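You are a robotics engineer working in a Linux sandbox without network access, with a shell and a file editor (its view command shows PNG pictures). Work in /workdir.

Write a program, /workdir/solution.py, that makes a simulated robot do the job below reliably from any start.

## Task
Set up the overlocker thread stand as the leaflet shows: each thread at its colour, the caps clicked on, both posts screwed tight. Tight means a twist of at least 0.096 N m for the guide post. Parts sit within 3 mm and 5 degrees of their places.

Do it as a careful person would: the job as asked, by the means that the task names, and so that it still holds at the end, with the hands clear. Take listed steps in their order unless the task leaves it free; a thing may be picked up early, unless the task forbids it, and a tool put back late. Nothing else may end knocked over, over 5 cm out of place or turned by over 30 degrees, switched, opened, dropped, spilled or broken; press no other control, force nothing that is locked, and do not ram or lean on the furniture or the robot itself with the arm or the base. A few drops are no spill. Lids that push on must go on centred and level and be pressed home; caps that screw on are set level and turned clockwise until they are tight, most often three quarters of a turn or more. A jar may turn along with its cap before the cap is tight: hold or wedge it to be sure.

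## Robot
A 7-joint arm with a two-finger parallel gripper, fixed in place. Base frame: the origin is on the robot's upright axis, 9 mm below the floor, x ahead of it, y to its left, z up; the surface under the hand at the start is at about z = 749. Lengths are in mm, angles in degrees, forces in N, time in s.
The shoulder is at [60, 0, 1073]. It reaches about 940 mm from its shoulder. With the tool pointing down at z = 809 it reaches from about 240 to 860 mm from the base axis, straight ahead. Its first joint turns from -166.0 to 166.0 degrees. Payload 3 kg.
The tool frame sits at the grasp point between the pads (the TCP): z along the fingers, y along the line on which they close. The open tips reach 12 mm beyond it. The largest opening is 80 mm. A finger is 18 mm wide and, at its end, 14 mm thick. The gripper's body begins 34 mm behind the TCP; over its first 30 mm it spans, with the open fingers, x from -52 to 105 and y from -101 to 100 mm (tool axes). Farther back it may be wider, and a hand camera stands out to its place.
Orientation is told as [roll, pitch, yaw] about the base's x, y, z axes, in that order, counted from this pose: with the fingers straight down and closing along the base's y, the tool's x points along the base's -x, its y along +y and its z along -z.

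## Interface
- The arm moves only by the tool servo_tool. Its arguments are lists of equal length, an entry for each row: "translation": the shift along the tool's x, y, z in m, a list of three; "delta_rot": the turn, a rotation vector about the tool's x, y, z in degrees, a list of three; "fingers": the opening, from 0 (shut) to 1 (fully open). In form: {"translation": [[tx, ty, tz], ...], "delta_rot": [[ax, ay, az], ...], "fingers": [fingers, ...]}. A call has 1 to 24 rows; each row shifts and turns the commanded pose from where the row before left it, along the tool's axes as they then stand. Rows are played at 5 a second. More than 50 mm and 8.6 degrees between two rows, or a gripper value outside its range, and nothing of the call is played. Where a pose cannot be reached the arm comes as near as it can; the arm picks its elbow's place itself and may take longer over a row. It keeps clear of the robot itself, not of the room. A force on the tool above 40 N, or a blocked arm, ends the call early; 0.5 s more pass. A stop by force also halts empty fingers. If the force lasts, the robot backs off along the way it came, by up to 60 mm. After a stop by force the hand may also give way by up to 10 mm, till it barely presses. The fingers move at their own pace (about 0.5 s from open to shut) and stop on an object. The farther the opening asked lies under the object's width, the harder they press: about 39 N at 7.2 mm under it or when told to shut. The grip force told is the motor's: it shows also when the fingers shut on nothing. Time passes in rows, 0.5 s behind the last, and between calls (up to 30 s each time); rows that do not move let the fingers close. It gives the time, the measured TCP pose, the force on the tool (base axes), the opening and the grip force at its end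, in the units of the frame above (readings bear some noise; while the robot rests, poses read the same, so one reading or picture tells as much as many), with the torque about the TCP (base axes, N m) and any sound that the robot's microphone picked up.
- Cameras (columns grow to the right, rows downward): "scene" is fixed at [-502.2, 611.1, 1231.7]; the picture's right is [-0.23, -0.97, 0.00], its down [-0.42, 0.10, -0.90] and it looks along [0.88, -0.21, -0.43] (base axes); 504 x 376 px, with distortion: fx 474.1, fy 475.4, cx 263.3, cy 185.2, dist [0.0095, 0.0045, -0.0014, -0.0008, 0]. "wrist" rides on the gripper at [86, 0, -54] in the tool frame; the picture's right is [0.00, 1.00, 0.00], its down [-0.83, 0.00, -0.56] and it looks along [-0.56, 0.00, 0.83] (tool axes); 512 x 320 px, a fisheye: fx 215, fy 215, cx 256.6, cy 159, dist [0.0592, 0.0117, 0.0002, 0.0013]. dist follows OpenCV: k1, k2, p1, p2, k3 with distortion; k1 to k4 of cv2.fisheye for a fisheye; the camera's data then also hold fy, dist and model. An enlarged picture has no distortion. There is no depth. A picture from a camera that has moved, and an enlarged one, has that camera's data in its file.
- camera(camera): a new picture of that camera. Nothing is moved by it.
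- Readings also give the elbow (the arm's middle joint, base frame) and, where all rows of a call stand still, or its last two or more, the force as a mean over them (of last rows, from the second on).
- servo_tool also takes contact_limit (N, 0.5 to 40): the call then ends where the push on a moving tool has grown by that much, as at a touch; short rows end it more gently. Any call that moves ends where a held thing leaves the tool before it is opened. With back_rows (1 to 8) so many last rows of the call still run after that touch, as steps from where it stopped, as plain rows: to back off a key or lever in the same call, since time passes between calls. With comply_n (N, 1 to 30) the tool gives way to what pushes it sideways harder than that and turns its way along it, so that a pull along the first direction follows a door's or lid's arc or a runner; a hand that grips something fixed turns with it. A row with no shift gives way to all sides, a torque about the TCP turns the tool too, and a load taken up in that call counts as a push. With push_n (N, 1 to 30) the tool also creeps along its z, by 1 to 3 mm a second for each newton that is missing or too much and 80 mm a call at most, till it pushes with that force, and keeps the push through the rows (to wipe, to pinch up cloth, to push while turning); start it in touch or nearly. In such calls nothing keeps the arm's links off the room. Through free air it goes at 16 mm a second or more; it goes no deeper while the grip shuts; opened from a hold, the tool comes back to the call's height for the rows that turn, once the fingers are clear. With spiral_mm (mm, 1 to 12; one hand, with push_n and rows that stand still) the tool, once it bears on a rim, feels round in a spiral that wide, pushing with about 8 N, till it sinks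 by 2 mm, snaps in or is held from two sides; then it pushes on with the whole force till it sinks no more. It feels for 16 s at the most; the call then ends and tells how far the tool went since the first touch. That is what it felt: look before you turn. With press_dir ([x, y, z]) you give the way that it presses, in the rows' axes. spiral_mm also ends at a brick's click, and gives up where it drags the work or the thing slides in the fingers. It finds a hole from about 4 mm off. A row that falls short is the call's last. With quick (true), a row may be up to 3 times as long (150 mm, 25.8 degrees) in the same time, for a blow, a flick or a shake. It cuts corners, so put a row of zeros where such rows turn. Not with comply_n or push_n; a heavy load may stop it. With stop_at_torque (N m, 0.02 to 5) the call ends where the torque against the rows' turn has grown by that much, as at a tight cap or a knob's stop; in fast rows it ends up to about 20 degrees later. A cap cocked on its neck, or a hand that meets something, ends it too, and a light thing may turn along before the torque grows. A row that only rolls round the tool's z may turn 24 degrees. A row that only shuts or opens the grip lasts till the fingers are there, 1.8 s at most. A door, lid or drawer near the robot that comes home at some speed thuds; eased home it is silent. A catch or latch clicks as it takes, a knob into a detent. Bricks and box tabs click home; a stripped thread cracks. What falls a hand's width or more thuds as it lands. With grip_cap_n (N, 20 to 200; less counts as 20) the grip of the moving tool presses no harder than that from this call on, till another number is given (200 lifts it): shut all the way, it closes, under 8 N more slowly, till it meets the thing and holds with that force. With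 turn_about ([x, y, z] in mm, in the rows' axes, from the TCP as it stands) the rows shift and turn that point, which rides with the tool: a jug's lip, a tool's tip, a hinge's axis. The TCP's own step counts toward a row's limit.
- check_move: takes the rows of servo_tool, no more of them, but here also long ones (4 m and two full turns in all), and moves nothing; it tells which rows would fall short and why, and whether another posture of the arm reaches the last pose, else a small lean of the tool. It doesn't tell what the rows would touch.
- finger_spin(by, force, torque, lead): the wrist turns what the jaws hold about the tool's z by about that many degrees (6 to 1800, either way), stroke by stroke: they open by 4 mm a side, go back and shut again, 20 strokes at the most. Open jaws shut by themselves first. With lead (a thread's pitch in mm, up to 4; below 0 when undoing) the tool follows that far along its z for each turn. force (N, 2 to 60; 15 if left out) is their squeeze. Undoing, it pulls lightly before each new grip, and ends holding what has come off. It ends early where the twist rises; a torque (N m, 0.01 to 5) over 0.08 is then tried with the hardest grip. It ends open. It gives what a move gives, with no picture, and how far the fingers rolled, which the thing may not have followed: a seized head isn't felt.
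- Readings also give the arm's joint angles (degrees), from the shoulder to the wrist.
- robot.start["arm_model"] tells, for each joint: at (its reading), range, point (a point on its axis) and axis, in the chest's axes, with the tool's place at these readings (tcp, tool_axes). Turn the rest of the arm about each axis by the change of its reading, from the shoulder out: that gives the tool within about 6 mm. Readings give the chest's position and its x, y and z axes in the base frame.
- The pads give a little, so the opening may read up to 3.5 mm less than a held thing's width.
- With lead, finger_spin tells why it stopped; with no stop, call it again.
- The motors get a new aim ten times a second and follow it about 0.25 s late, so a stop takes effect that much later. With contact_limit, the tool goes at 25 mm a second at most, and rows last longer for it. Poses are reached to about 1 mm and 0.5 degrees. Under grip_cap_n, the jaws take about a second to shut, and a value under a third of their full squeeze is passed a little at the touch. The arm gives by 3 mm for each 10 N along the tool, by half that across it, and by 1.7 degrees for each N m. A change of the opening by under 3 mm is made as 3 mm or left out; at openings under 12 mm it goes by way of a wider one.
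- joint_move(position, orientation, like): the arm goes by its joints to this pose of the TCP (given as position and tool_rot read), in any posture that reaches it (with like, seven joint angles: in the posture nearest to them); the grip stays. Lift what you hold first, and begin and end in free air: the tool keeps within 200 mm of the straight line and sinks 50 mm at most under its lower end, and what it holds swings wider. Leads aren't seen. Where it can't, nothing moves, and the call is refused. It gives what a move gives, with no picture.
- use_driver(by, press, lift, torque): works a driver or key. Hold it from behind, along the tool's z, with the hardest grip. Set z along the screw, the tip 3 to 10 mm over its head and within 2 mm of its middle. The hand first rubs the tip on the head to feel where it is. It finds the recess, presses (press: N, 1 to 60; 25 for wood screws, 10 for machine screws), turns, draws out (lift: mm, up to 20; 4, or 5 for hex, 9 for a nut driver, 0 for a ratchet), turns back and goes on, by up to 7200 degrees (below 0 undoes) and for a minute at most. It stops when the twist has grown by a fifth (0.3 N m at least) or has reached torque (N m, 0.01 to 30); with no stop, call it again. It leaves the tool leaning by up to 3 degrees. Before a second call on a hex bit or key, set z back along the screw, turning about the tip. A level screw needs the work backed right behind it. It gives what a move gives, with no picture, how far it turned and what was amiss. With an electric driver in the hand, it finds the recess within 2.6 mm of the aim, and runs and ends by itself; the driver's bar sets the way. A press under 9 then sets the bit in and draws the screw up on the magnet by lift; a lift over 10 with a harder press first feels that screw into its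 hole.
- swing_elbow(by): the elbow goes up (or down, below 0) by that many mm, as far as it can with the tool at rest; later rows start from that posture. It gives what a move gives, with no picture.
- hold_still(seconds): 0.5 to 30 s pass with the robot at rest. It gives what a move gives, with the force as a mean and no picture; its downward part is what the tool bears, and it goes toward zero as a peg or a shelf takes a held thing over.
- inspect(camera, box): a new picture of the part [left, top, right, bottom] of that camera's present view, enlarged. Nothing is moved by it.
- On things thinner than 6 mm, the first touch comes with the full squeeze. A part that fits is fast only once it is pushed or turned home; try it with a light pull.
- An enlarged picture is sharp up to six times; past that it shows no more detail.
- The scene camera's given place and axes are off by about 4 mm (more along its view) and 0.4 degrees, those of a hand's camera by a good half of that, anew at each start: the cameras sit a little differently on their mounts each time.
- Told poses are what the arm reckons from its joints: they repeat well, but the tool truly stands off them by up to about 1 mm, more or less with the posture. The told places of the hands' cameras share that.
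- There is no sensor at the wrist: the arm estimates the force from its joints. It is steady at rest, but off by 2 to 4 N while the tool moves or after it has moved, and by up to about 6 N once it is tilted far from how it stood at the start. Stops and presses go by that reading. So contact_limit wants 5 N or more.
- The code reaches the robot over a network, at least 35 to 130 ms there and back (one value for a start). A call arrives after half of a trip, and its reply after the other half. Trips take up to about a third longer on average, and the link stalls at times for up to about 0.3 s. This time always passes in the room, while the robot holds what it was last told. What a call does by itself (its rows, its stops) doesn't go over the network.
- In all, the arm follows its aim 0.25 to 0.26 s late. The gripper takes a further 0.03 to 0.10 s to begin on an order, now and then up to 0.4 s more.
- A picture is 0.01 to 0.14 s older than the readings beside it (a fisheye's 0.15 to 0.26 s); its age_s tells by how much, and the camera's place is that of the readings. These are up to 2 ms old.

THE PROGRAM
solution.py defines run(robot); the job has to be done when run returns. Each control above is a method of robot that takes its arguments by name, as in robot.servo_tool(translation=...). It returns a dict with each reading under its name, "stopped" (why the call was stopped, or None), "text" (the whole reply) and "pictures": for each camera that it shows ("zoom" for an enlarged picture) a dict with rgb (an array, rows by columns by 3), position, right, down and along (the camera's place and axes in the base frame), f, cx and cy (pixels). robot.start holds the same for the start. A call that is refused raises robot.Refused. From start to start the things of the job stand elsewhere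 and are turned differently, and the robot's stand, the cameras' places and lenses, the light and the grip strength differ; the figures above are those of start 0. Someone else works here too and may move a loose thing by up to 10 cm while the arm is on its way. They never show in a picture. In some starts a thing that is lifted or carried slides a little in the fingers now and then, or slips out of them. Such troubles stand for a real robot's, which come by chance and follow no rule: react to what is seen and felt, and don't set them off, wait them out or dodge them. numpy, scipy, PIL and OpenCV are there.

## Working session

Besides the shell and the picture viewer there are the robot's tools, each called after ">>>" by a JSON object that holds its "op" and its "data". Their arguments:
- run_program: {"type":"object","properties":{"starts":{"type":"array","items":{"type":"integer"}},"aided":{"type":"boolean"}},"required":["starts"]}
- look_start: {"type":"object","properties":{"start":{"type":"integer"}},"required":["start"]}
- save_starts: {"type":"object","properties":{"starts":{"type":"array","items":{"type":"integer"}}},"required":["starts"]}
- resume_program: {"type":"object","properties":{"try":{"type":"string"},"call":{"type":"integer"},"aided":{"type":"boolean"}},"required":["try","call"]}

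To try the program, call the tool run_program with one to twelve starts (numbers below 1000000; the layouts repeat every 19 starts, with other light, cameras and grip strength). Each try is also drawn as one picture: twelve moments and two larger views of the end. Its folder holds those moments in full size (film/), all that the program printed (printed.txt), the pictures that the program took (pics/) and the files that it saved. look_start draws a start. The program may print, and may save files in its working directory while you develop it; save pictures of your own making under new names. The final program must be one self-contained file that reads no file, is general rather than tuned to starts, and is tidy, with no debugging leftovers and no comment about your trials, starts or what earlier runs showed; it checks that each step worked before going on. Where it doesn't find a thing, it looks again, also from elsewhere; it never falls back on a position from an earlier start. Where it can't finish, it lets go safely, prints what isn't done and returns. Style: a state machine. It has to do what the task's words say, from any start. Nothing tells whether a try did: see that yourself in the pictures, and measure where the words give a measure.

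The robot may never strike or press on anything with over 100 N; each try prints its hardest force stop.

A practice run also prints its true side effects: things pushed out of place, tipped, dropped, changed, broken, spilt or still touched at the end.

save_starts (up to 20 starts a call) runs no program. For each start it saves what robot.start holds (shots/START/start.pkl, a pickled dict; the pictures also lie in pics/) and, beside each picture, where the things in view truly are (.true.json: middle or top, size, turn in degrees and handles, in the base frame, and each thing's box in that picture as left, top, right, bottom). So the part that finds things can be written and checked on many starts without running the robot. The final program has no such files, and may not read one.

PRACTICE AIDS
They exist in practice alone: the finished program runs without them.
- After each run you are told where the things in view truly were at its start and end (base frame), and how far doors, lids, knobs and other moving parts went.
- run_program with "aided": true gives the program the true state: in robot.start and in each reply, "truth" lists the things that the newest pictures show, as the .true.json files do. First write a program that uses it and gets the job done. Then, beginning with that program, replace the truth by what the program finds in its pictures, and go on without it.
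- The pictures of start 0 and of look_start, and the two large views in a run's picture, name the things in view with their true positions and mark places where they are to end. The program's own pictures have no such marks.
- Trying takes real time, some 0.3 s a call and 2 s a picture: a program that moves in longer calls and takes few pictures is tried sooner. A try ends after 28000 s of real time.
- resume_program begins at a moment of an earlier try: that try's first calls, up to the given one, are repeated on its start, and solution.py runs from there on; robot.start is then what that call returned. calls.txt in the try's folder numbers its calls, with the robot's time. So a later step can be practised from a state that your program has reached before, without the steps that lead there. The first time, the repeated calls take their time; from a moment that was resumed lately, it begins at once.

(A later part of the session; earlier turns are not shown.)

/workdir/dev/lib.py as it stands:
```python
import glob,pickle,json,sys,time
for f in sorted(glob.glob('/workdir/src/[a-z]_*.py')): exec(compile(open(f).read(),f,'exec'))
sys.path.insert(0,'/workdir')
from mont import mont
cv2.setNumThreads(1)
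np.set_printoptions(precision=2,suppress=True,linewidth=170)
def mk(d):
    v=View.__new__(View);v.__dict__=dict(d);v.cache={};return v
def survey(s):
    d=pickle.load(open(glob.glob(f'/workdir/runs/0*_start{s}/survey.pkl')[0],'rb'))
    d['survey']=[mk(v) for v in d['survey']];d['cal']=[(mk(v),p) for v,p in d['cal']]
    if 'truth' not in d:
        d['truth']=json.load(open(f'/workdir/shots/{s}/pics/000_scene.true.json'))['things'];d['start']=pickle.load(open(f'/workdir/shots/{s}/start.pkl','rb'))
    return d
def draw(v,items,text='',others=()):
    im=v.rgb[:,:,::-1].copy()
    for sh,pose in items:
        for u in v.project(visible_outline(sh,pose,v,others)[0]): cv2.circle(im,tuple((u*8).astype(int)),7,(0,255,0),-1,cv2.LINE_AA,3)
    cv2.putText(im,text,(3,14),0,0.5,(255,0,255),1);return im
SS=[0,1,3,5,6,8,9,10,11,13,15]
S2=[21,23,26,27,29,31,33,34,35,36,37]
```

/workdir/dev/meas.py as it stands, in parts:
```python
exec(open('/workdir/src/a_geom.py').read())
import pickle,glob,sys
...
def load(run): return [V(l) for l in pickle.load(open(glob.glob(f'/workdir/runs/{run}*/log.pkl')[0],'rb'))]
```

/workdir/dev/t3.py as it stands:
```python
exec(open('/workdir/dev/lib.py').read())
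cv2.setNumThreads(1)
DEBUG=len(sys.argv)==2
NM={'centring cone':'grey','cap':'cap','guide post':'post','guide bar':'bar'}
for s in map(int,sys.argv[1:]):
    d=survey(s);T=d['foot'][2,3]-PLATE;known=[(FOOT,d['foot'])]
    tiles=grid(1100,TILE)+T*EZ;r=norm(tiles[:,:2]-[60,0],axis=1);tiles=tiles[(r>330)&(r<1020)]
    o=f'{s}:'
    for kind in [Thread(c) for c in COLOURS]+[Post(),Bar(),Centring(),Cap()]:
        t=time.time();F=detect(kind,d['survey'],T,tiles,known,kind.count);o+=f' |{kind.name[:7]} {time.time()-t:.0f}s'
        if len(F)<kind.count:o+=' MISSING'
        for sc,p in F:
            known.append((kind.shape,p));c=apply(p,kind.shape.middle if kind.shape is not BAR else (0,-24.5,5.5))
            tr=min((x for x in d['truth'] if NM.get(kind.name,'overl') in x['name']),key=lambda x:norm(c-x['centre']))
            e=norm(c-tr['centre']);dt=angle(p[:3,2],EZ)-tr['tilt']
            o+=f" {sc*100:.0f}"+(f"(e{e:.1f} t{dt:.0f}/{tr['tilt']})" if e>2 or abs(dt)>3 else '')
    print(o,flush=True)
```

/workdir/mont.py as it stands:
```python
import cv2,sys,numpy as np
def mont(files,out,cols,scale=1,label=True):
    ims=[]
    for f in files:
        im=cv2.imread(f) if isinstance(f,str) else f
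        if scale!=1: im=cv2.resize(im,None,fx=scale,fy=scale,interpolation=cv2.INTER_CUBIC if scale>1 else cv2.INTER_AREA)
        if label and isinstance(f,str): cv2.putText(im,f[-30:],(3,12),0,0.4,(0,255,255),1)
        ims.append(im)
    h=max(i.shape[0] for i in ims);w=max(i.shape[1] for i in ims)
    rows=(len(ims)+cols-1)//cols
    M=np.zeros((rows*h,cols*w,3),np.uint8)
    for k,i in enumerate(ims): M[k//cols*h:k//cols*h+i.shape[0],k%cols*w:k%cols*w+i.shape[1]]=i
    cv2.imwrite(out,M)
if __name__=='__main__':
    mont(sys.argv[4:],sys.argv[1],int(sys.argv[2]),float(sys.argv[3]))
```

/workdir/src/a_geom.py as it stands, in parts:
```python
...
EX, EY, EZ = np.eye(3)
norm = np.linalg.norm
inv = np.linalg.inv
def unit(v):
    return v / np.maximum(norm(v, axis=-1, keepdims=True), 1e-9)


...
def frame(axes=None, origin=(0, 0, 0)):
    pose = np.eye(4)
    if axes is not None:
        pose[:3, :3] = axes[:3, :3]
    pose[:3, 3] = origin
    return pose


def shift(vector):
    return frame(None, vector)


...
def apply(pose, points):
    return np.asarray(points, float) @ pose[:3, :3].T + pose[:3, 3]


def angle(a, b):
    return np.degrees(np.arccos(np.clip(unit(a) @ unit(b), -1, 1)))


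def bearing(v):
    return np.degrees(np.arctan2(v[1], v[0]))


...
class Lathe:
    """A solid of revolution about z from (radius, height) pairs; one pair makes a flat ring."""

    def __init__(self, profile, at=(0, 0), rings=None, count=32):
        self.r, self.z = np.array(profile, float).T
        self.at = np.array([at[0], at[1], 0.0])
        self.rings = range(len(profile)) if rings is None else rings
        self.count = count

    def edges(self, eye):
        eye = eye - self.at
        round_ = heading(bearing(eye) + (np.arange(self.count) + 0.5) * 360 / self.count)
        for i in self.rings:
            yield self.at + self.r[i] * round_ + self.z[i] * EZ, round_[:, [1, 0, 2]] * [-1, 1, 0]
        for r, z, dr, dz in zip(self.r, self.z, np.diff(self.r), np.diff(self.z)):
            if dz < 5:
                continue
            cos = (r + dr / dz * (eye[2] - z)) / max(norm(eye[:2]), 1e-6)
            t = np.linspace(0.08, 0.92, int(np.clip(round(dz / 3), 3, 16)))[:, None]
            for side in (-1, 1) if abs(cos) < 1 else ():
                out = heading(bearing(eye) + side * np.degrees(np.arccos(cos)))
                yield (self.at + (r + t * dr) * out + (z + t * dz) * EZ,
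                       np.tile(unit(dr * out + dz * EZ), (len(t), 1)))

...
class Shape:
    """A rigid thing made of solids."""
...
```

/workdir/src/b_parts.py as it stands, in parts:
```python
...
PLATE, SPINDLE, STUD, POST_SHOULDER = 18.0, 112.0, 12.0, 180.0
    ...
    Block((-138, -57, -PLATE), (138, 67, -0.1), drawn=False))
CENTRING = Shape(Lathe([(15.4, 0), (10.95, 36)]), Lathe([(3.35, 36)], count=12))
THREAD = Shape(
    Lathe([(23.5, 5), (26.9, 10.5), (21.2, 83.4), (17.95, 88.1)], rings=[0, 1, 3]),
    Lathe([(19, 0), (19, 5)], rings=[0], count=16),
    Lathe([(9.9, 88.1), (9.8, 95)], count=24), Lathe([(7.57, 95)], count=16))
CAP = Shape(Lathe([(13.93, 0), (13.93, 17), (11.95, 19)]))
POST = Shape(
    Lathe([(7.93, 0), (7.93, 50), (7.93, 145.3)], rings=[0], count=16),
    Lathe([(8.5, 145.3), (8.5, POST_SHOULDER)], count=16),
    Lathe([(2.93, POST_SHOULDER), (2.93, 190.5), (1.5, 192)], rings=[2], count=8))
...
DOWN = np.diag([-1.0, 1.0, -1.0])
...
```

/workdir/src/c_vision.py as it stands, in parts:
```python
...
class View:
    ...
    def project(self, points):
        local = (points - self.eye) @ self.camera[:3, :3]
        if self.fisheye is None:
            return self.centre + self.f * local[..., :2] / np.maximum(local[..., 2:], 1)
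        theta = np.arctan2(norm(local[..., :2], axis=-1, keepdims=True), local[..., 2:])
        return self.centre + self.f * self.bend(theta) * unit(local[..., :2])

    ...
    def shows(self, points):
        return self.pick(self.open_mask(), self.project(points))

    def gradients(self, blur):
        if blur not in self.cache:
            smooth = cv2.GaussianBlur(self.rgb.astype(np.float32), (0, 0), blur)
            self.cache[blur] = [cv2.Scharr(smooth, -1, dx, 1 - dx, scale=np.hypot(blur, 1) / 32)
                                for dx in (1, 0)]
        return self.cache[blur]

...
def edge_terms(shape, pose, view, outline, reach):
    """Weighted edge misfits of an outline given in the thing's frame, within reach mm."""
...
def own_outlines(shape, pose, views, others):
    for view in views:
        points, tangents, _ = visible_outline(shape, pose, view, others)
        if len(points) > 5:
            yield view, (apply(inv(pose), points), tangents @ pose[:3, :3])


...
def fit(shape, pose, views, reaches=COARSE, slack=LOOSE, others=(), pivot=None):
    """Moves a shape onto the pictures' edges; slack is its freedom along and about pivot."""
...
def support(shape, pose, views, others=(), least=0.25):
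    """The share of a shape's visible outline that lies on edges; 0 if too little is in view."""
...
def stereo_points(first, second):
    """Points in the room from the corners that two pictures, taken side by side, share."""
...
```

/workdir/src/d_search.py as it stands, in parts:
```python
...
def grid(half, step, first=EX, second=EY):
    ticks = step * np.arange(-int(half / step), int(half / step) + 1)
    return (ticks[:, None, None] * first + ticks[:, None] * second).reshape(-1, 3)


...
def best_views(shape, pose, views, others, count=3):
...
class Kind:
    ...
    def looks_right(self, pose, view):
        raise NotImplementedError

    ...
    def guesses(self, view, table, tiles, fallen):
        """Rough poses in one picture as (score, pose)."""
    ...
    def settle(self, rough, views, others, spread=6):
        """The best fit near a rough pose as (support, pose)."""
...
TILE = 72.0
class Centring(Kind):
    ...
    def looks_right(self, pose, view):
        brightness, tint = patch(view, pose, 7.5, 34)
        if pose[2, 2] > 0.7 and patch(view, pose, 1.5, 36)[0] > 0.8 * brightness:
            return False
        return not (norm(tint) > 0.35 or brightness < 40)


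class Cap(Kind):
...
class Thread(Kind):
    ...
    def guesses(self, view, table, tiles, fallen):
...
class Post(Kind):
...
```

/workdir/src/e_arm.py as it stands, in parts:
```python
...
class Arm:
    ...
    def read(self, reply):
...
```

View /workdir/pics/m1.png

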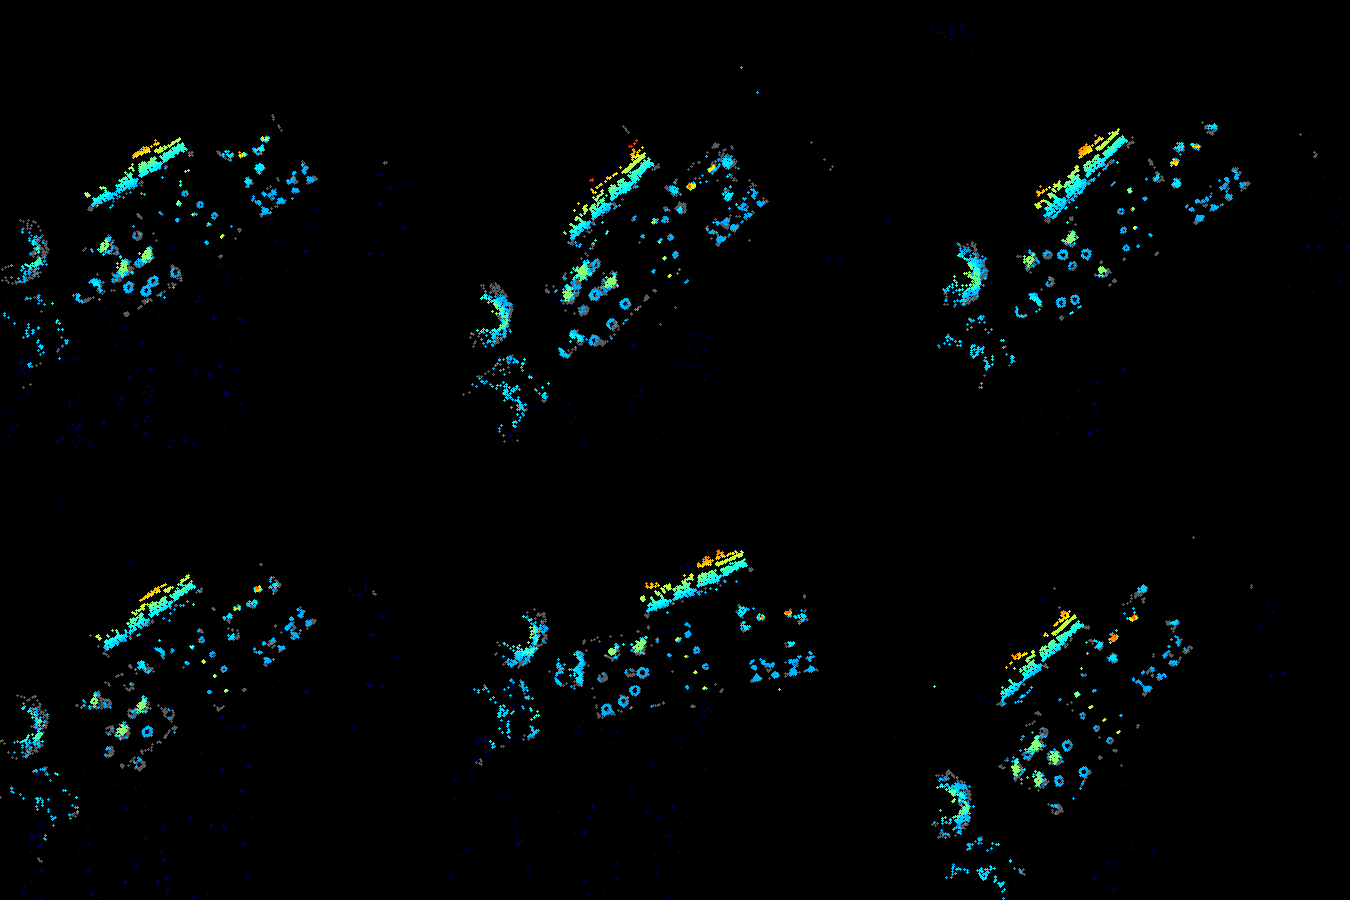

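```bash
cd /workdir && grep -l leaflet -r shots runs --include=*.json | head -3; cat > dev/t4.py <<'EOF'
exec(open('/workdir/dev/lib.py').read())
ims=[]
for s in S2:
    d=survey(s);T=d['foot'][2,3]-PLATE;S=d['survey'];t=time.time()
    P=np.vstack([stereo_points(a,b) for a,b in zip(S[::2],S[1::2])]);P=P[P[:,2]>T+20]
    rng=np.random.default_rng(0);tri=P[rng.integers(len(P),size=(3,600))];N=unit(np.cross(tri[1]-tri[0],tri[2]-tri[0]))
    D=np.abs(P@N.T-(N*tri[0]).sum(1))<4;k=(D.sum(0)*(np.abs(N[:,2])<.7)*(norm(N,axis=1)>.5)).argmax();I=P[D[:,k]]
    n=np.linalg.svd(I-I.mean(0),full_matrices=False)[2][2];n*=np.sign(n[2]);u=unit(np.cross(EZ,n));x=np.sort(I@u)
    print(s,len(P),len(I),round(angle(n,EZ),1),round(bearing(u),1),x[[0,2,10,-11,-3,-1]]-np.median(x),round(I[:,2].max()-T))
    for x in d['truth']:
        if 'cap' in x['name'] and len(ims)<44:
            c=np.array(x['centre']);v=max(S,key=lambda v:v.shows(c[None])[0]*v.shows(c[None]+grid(25,25)).mean()/norm(v.eye-c));p=v.project(c).astype(int)
            im=cv2.copyMakeBorder(v.rgb[:,:,::-1],30,30,30,30,0)[p[1]:p[1]+60,p[0]:p[0]+60];ims.append(cv2.resize(im,None,fx=2,fy=2))
mont(ims,'/workdir/pics/m1.png',12)
EOF
OMP_NUM_THREADS=1 python3 dev/t4.py
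```

```text
21 1440 358 57.3 -58.9 [-507.93 -495.58 -242.64  134.04  139.5   140.82] 179
23 2055 715 59.5 -48.3 [-591.48 -581.83 -568.05  158.13  163.41  174.58] 214
26 1883 795 59.5 -47.6 [-670.36 -637.18 -553.41  174.39  178.46  183.07] 192
27 1222 472 59.6 -56.2 [-235.65 -231.2  -217.7   151.87  158.62  163.11] 169
29 1789 743 59.8 -65.9 [-205.1  -204.14 -199.54  187.48  192.17  194.55] 199
31 1673 683 59.6 -47.9 [-241.72 -238.88 -223.45  153.92  157.99  159.67] 218
33 1885 822 59.9 -88.9 [-266.25 -262.48 -254.15  128.13  132.91  146.61] 197
34 1644 613 59.9 -46.8 [-215.88 -214.32 -202.    162.27  171.49  175.17] 193
35 1622 616 59.5 -41.4 [-638.66 -617.21 -569.77  162.19  164.77  168.84] 190
36 1591 574 59.8 -44.4 [-658.69 -654.9  -581.41  175.    181.2   193.69] 190
37 2079 985 59.7 -74.0 [-587.81 -579.65 -566.59  162.    163.38  167.34] 245
```

View /workdir/pics/m1.png

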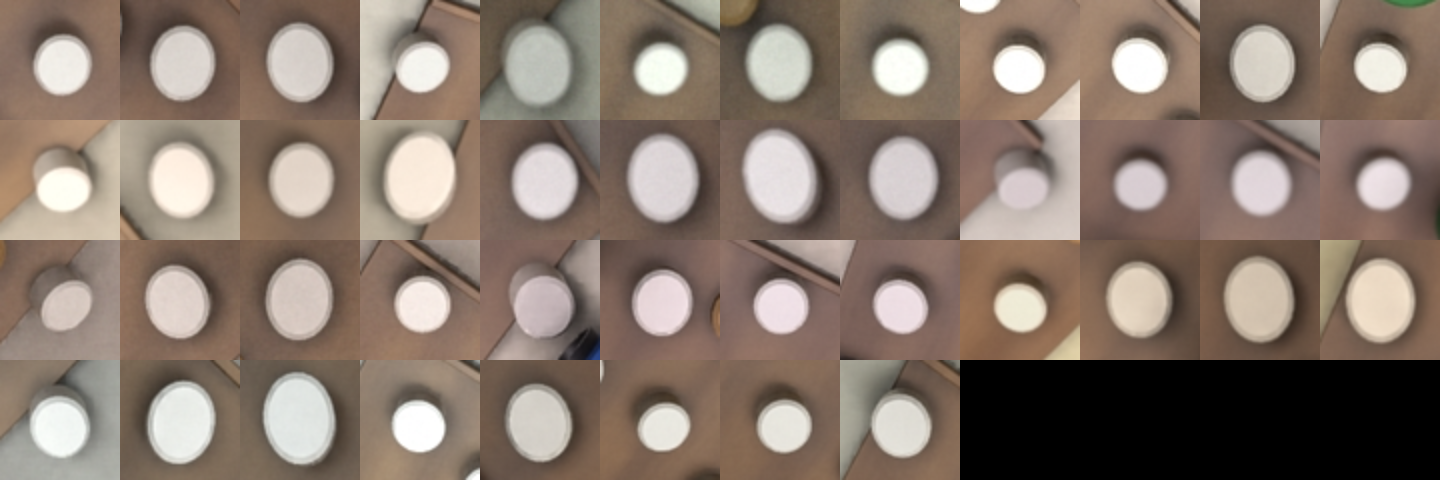

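```bash
cd /workdir && python3 - <<'EOF'
import re
def sub(f,a,b):
    s=open(f).read();assert a in s,(f,a);open(f,'w').write(s.replace(a,b))
sub('src/a_geom.py','''    """A solid of revolution about z from (radius, height) pairs; one pair makes a flat ring."""

    def __init__(self, profile, at=(0, 0), rings=None, count=32):''','''    """A solid of revolution about z from (radius, height) pairs; one pair makes a flat ring.

    The pairs listed in rings show as edges, those in faint only from close by.
    """

    def __init__(self, profile, at=(0, 0), rings=None, count=32, faint=()):''')
sub('src/a_geom.py','''        self.count = count

''','''        self.count, self.faint = count, faint

''')
sub('src/a_geom.py','for i in self.rings:','for i in (*self.rings, *(self.faint if norm(eye) < 300 else ())):')
sub('src/b_parts.py','CAP = Shape(Lathe([(13.93, 0), (13.93, 17), (11.95, 19)]))','''CAP = Shape(Lathe([(13.1, 0), (13.93, 0.8), (13.93, 17), (11.95, 19)], rings=[1, 2], faint=[3]),
            Lathe([(3.5, 0)], count=12))''')
sub('src/b_parts.py','CENTRING = Shape(Lathe([(15.4, 0), (10.95, 36)]), Lathe([(3.35, 36)], count=12))','''CENTRING = Shape(Lathe([(15.4, 0), (10.95, 36)]),
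                 Lathe([(3.35, 36)], count=12), Lathe([(3.6, 0)], count=12))''')
sub('src/c_vision.py','''            self.cache[blur] = [cv2.Scharr(smooth, -1, dx, 1 - dx, scale=np.hypot(blur, 1) / 32)
                                for dx in (1, 0)]''','''            gain = np.clip(150 / (cv2.blur(smooth.mean(2), (15, 15)) + 25), 1, 2)[..., None]
            self.cache[blur] = [
                gain * cv2.Scharr(smooth, -1, dx, 1 - dx, scale=np.hypot(blur, 1) / 32)
                for dx in (1, 0)]''')
open('dev/sub.py','w').write('''def sub(f,a,b):
    f='/workdir/src/'+f;s=open(f).read();assert s.count(a)==1,(f,s.count(a),a);open(f,'w').write(s.replace(a,b))
''')
EOF
export OMP_NUM_THREADS=1; (python3 dev/t3.py 21 23 26 27 29 31 > /tmp/a.txt &  python3 dev/t3.py 33 34 35 36 37 15 > /tmp/b.txt; wait); cat /tmp/a.txt /tmp/b.txt | sed 's/ [0-9]*s / /g'
```

```text
21: |yellow  86 |green t 90 |red thr 85 |blue th 72 |guide p 85 80 |guide b 89 |centrin 93 92 88 87 |cap 91(e1.4 t5/0) 90 89(e1.7 t9/0) 77
23: |yellow  83(e2.3 t1/0) |green t 95(e2.2 t0/0) |red thr 84(e2.3 t0/0) |blue th 68 |guide p MISSING 78(e2.3 t0/0) |guide b 93 |centrin 87 81(e2.3 t-1/15) 80(e2.3 t1/0) 80(e4.9 t8/0) |cap 90(e2.5 t6/0) 88(e5.1 t22/0) 87(e4.0 t18/0) 84(e3.0 t-1/17)
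26: |yellow  88 |green t 91 |red thr 93 |blue th 69 |guide p 83 80 |guide b 88 |centrin 89 86 86 71 |cap 91(e4.3 t19/0) 90(e1.2 t3/0) 89(e0.9 t6/0) 80
27: |yellow  82 |green t 85 |red thr 66(e2.1 t2/94) |blue th 84 |guide p 82 76 |guide b 88 |centrin 88 86 80 78 |cap MISSING 86 82(e1.0 t-3/16)
29: |yellow  85 |green t 57 |red thr 85 |blue th 69 |guide p 82 66 |guide b 89 |centrin 90 87 86 79 |cap 94 92 89(e1.1 t3/0) 88(e4.7 t14/0)
31: |yellow  79 |green t 93 |red thr 86 |blue th 93 |guide p 79 77 |guide b 86 |centrin 86 84 80 72 |cap 90(e2.1 t15/0) 87 86(e3.4 t26/0) 83(e3.0 t21/0)
33: |yellow  88 |green t 81 |red thr 82 |blue th 82 |guide p 83 80 |guide b 85 |centrin 85 83 81 75 |cap 90(e2.2 t15/0) 85(e3.4 t12/0) 83 75(e47.7 t7/0)
34: |yellow  94 |green t 96 |red thr 88 |blue th 67 |guide p 88 84 |guide b 89 |centrin MISSING 89 88 76 |cap 90(e3.3 t19/0) 89(e1.4 t6/0) 89 86(e3.6 t23/0)
35: |yellow  89 |green t 91 |red thr 87 |blue th 89 |guide p 80 75 |guide b 86 |centrin 90 88 85 81 |cap 95 91 89 81(e3.5 t22/0)
36: |yellow  91 |green t 92 |red thr 83 |blue th 71(e2.9 t2/94) |guide p 82 80 |guide b 89 |centrin 97 88 87 83 |cap 91(e1.0 t3/0) 89(e0.5 t9/0) 88(e3.5 t23/0) 81
37: |yellow  89 |green t 97 |red thr 93 |blue th 90 |guide p 89 80 |guide b 91 |centrin MISSING 89 86 82 |cap 94(e2.1 t12/0) 90(e3.3 t16/0) 89(e1.0 t11/0) 88(e1.7 t9/0)
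15: |yellow  93 |green t 92 |red thr 88 |blue th 72 |guide p 84 82 |guide b 93 |centrin MISSING 91 86 77 |cap 96 88(e0.4 t6/0) 77(e1.0 t4/0) 77(e1.5 t14/0)
```

```bash
cd /workdir && cat > dev/t5.py <<'EOF'
exec(open('/workdir/dev/lib.py').read())
ims=[]
for s,kind,xs in [(23,Post(),(628,694)),(27,Cap(),(167,349,214)),(33,Cap(),(458,)),(34,Centring(),(841,)),(37,Centring(),(582,587))]:
    d=survey(s);T=d['foot'][2,3]-PLATE
    tiles=grid(1100,TILE)+T*EZ;r=norm(tiles[:,:2]-[60,0],axis=1);tiles=tiles[(r>330)&(r<1020)]
    G=[g for v in d['survey'] for g in kind.guesses(v,T,tiles,False)];sc=np.array([g[0] for g in G]);M=np.array([apply(g[1],kind.shape.middle) for g in G])
    for x in xs:
        t=[t for t in d['truth'] if t['centre'][0]==x][0];c=np.array(t['centre']);near=norm((M-c)[:,:2],axis=1)<12
        rough=G[np.flatnonzero(near)[sc[near].argmax()]][1] if near.any() else shift(c-kind.shape.middle)
        s2,p=kind.settle(rough,d['survey'],[]);V=best_views(kind.shape,rough,d['survey'],[])
        print(s,x,t['tilt'],len(G),np.sort(sc[near])[::-1][:4],'rank',(sc>sc[near].max()).sum() if near.any() else None,'settle',round(s2,2),round(support(kind.shape,p,V),2),apply(p,kind.shape.middle)-c,[bool(kind.looks_right(p,v)) for v in V])
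        for v in V:
            q=v.project(c).astype(int);h=90 if kind.shape is POST else 36
            ims.append(cv2.resize(cv2.copyMakeBorder(draw(v,[]),200,200,200,200,0)[q[1]+200-h:q[1]+200+h,q[0]+200-h:q[0]+200+h],(150,150)))
mont(ims,'/workdir/pics/m1.png',9)
EOF
OMP_NUM_THREADS=1 python3 dev/t5.py
```

```text
23 628 0 1120 [0.49 0.48 0.47 0.46] rank 3 settle 0.78 0.78 [ 1.26 -1.91 -0.02] [True, True, True]
23 694 0 1120 [0.51 0.5  0.5  0.47] rank 0 settle 0.0 0.75 [ 1.53 -1.27  0.18] [False, False, True]
27 167 0 2073 [0.62 0.61 0.53 0.51] rank 4 settle 0.91 0.91 [ 0.59  0.25 -2.7 ] [True, True, True]
27 349 16 2073 [0.62 0.62 0.58 0.55] rank 2 settle 0.82 0.82 [-0.02 -0.94 -0.16] [True, True, True]
27 214 25 2073 [0.4  0.38 0.38 0.35] rank 94 settle 0.89 0.89 [ 0.05 -0.22 -1.1 ] [True, True, True]
33 458 20 2575 [0.44 0.41 0.38 0.33] rank 78 settle 0.81 0.81 [ 0.13 -1.09 -0.61] [True, True, True]
34 841 22 1521 [0.35 0.34 0.33 0.33] rank 52 settle 0.77 0.77 [-0.63  0.07 -0.2 ] [True, True, True]
37 582 14 1605 [0.38 0.38 0.36 0.34] rank 59 settle 0.75 0.75 [ 0.53 -0.18  0.36] [True, True, True]
37 587 16 1605 [0.43 0.38 0.36 0.34] rank 28 settle 0.86 0.86 [ 0.17 -0.06  0.54] [True, True, True]
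```

View /workdir/pics/m1.png

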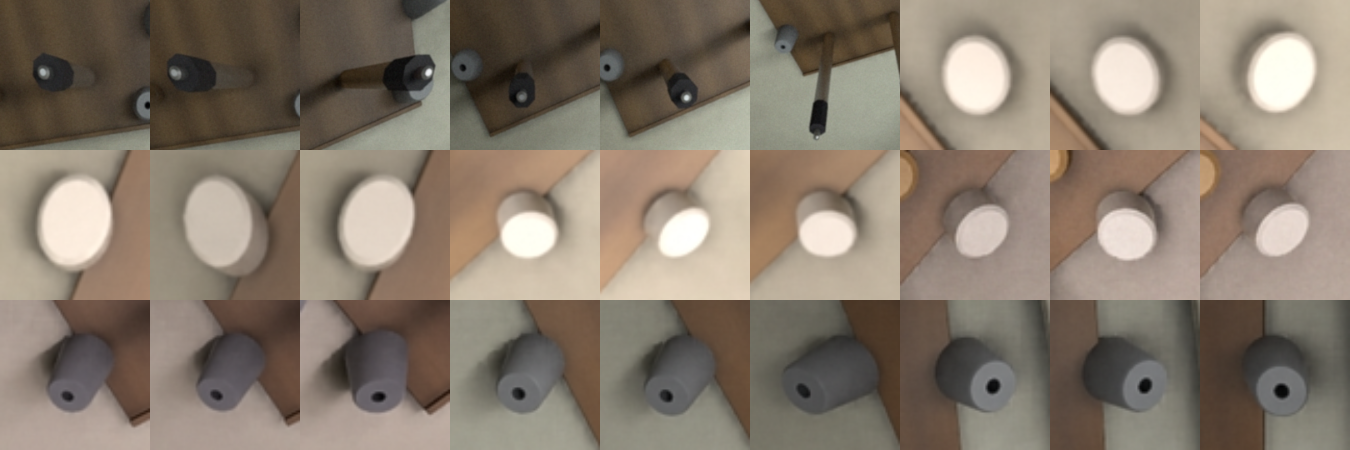

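```bash
cd /workdir && cat > dev/t6.py <<'EOF'
exec(open('/workdir/dev/lib.py').read())
ims=[]
L=[(t,mk(v),k) for r in ('010','008') for t,v,k in pickle.load(open(f'/workdir/runs/{r}_start0/log.pkl','rb')) if t=='hand']
for t,v,k in L:
    h=inv(v.tool)@k['pose']
    if h[2,3]>30:
        if len(ims)==2: ims.append(draw(v,[(THREAD,k['pose'])]))
        continue
    best=[]
    for sx in (0.98,1,1.02,1.04):
        for sy in (.94,.96,.98,1):
            p=v.tool@frame(DOWN,h[:3,3])@np.diag([sx,sy,1,1])
            p=fit(CAP,p,[v],(2,1.2,.7,.4,.3),slack=(5,5,5,5,5,5))
            (vv,o),=own_outlines(CAP,p,[v],());_,_,m,w=edge_terms(CAP,p,v,o,.4)
            best.append((np.minimum(np.abs(m[w>0]),2).mean(),sx,sy,p))
    best.sort(key=lambda x:x[0])
    print(v.gap,[(round(b[0],2),b[1],b[2],(inv(v.tool)@b[3])[[0,2],3]) for b in best[:3]+[b for b in best if b[1]==b[2]==1]])
    if len(ims)<2: ims.append(draw(v,[(CAP,best[0][3])]))
mont(ims,'/workdir/pics/m1.png',3)
EOF
OMP_NUM_THREADS=1 python3 dev/t6.py | sed 's/np.float64//g; s/array//g'
```

```text
43.9 [((0.55), 0.98, 1, ([ 0.2 , 13.68])), ((0.64), 1, 0.98, ([ 2.09, 12.78])), ((0.68), 1.02, 0.98, ([ 2.07, 12.86])), ((0.68), 1, 1, ([ 0.03, 13.84]))]
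26.7 [((0.57), 0.98, 1, ([ 0.13, 13.68])), ((0.61), 1, 1, ([-0.34, 14.  ])), ((0.74), 1.02, 1, ([-0.78, 14.31])), ((0.61), 1, 1, ([-0.34, 14.  ]))]
26.4 [((0.45), 0.98, 1, ([-0.56, 14.13])), ((0.55), 1, 1, ([-1.01, 14.45])), ((0.75), 1.02, 1, ([-1.46, 14.76])), ((0.55), 1, 1, ([-1.01, 14.45]))]
26.2 [((0.38), 1, 1, ([-1.07, 14.32])), ((0.39), 0.98, 1, ([-0.61, 14.  ])), ((0.52), 1.02, 1, ([-1.52, 14.63])), ((0.38), 1, 1, ([-1.07, 14.32]))]
27.1 [((0.33), 0.98, 1, ([-0.33, 13.91])), ((0.42), 1, 1, ([-0.78, 14.22])), ((0.68), 1.02, 1, ([-1.18, 14.5 ])), ((0.42), 1, 1, ([-0.78, 14.22]))]
27.1 [((0.28), 0.98, 1, ([-0.24, 13.84])), ((0.32), 1, 1, ([-0.68, 14.14])), ((0.43), 1.02, 1, ([-1.09, 14.43])), ((0.32), 1, 1, ([-0.68, 14.14]))]
26.8 [((0.48), 0.98, 1, ([-0.13, 13.85])), ((0.51), 1, 1, ([-0.51, 14.13])), ((0.62), 1.02, 1, ([-0.89, 14.41])), ((0.51), 1, 1, ([-0.51, 14.13]))]
26.8 [((0.36), 1, 1, ([-0.45, 14.  ])), ((0.43), 0.98, 1, ([-0.01, 13.68])), ((0.43), 1.02, 1, ([-0.9 , 14.31])), ((0.36), 1, 1, ([-0.45, 14.  ]))]
27.0 [((0.35), 0.98, 1, ([-0.75, 14.27])), ((0.4), 1, 1, ([-1.17, 14.56])), ((0.61), 1.02, 1, ([-1.58, 14.85])), ((0.4), 1, 1, ([-1.17, 14.56]))]
27.0 [((0.33), 1, 1, ([-1.02, 14.44])), ((0.37), 0.98, 1, ([-0.6 , 14.15])), ((0.51), 1.02, 1, ([-1.45, 14.74])), ((0.33), 1, 1, ([-1.02, 14.44]))]
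```

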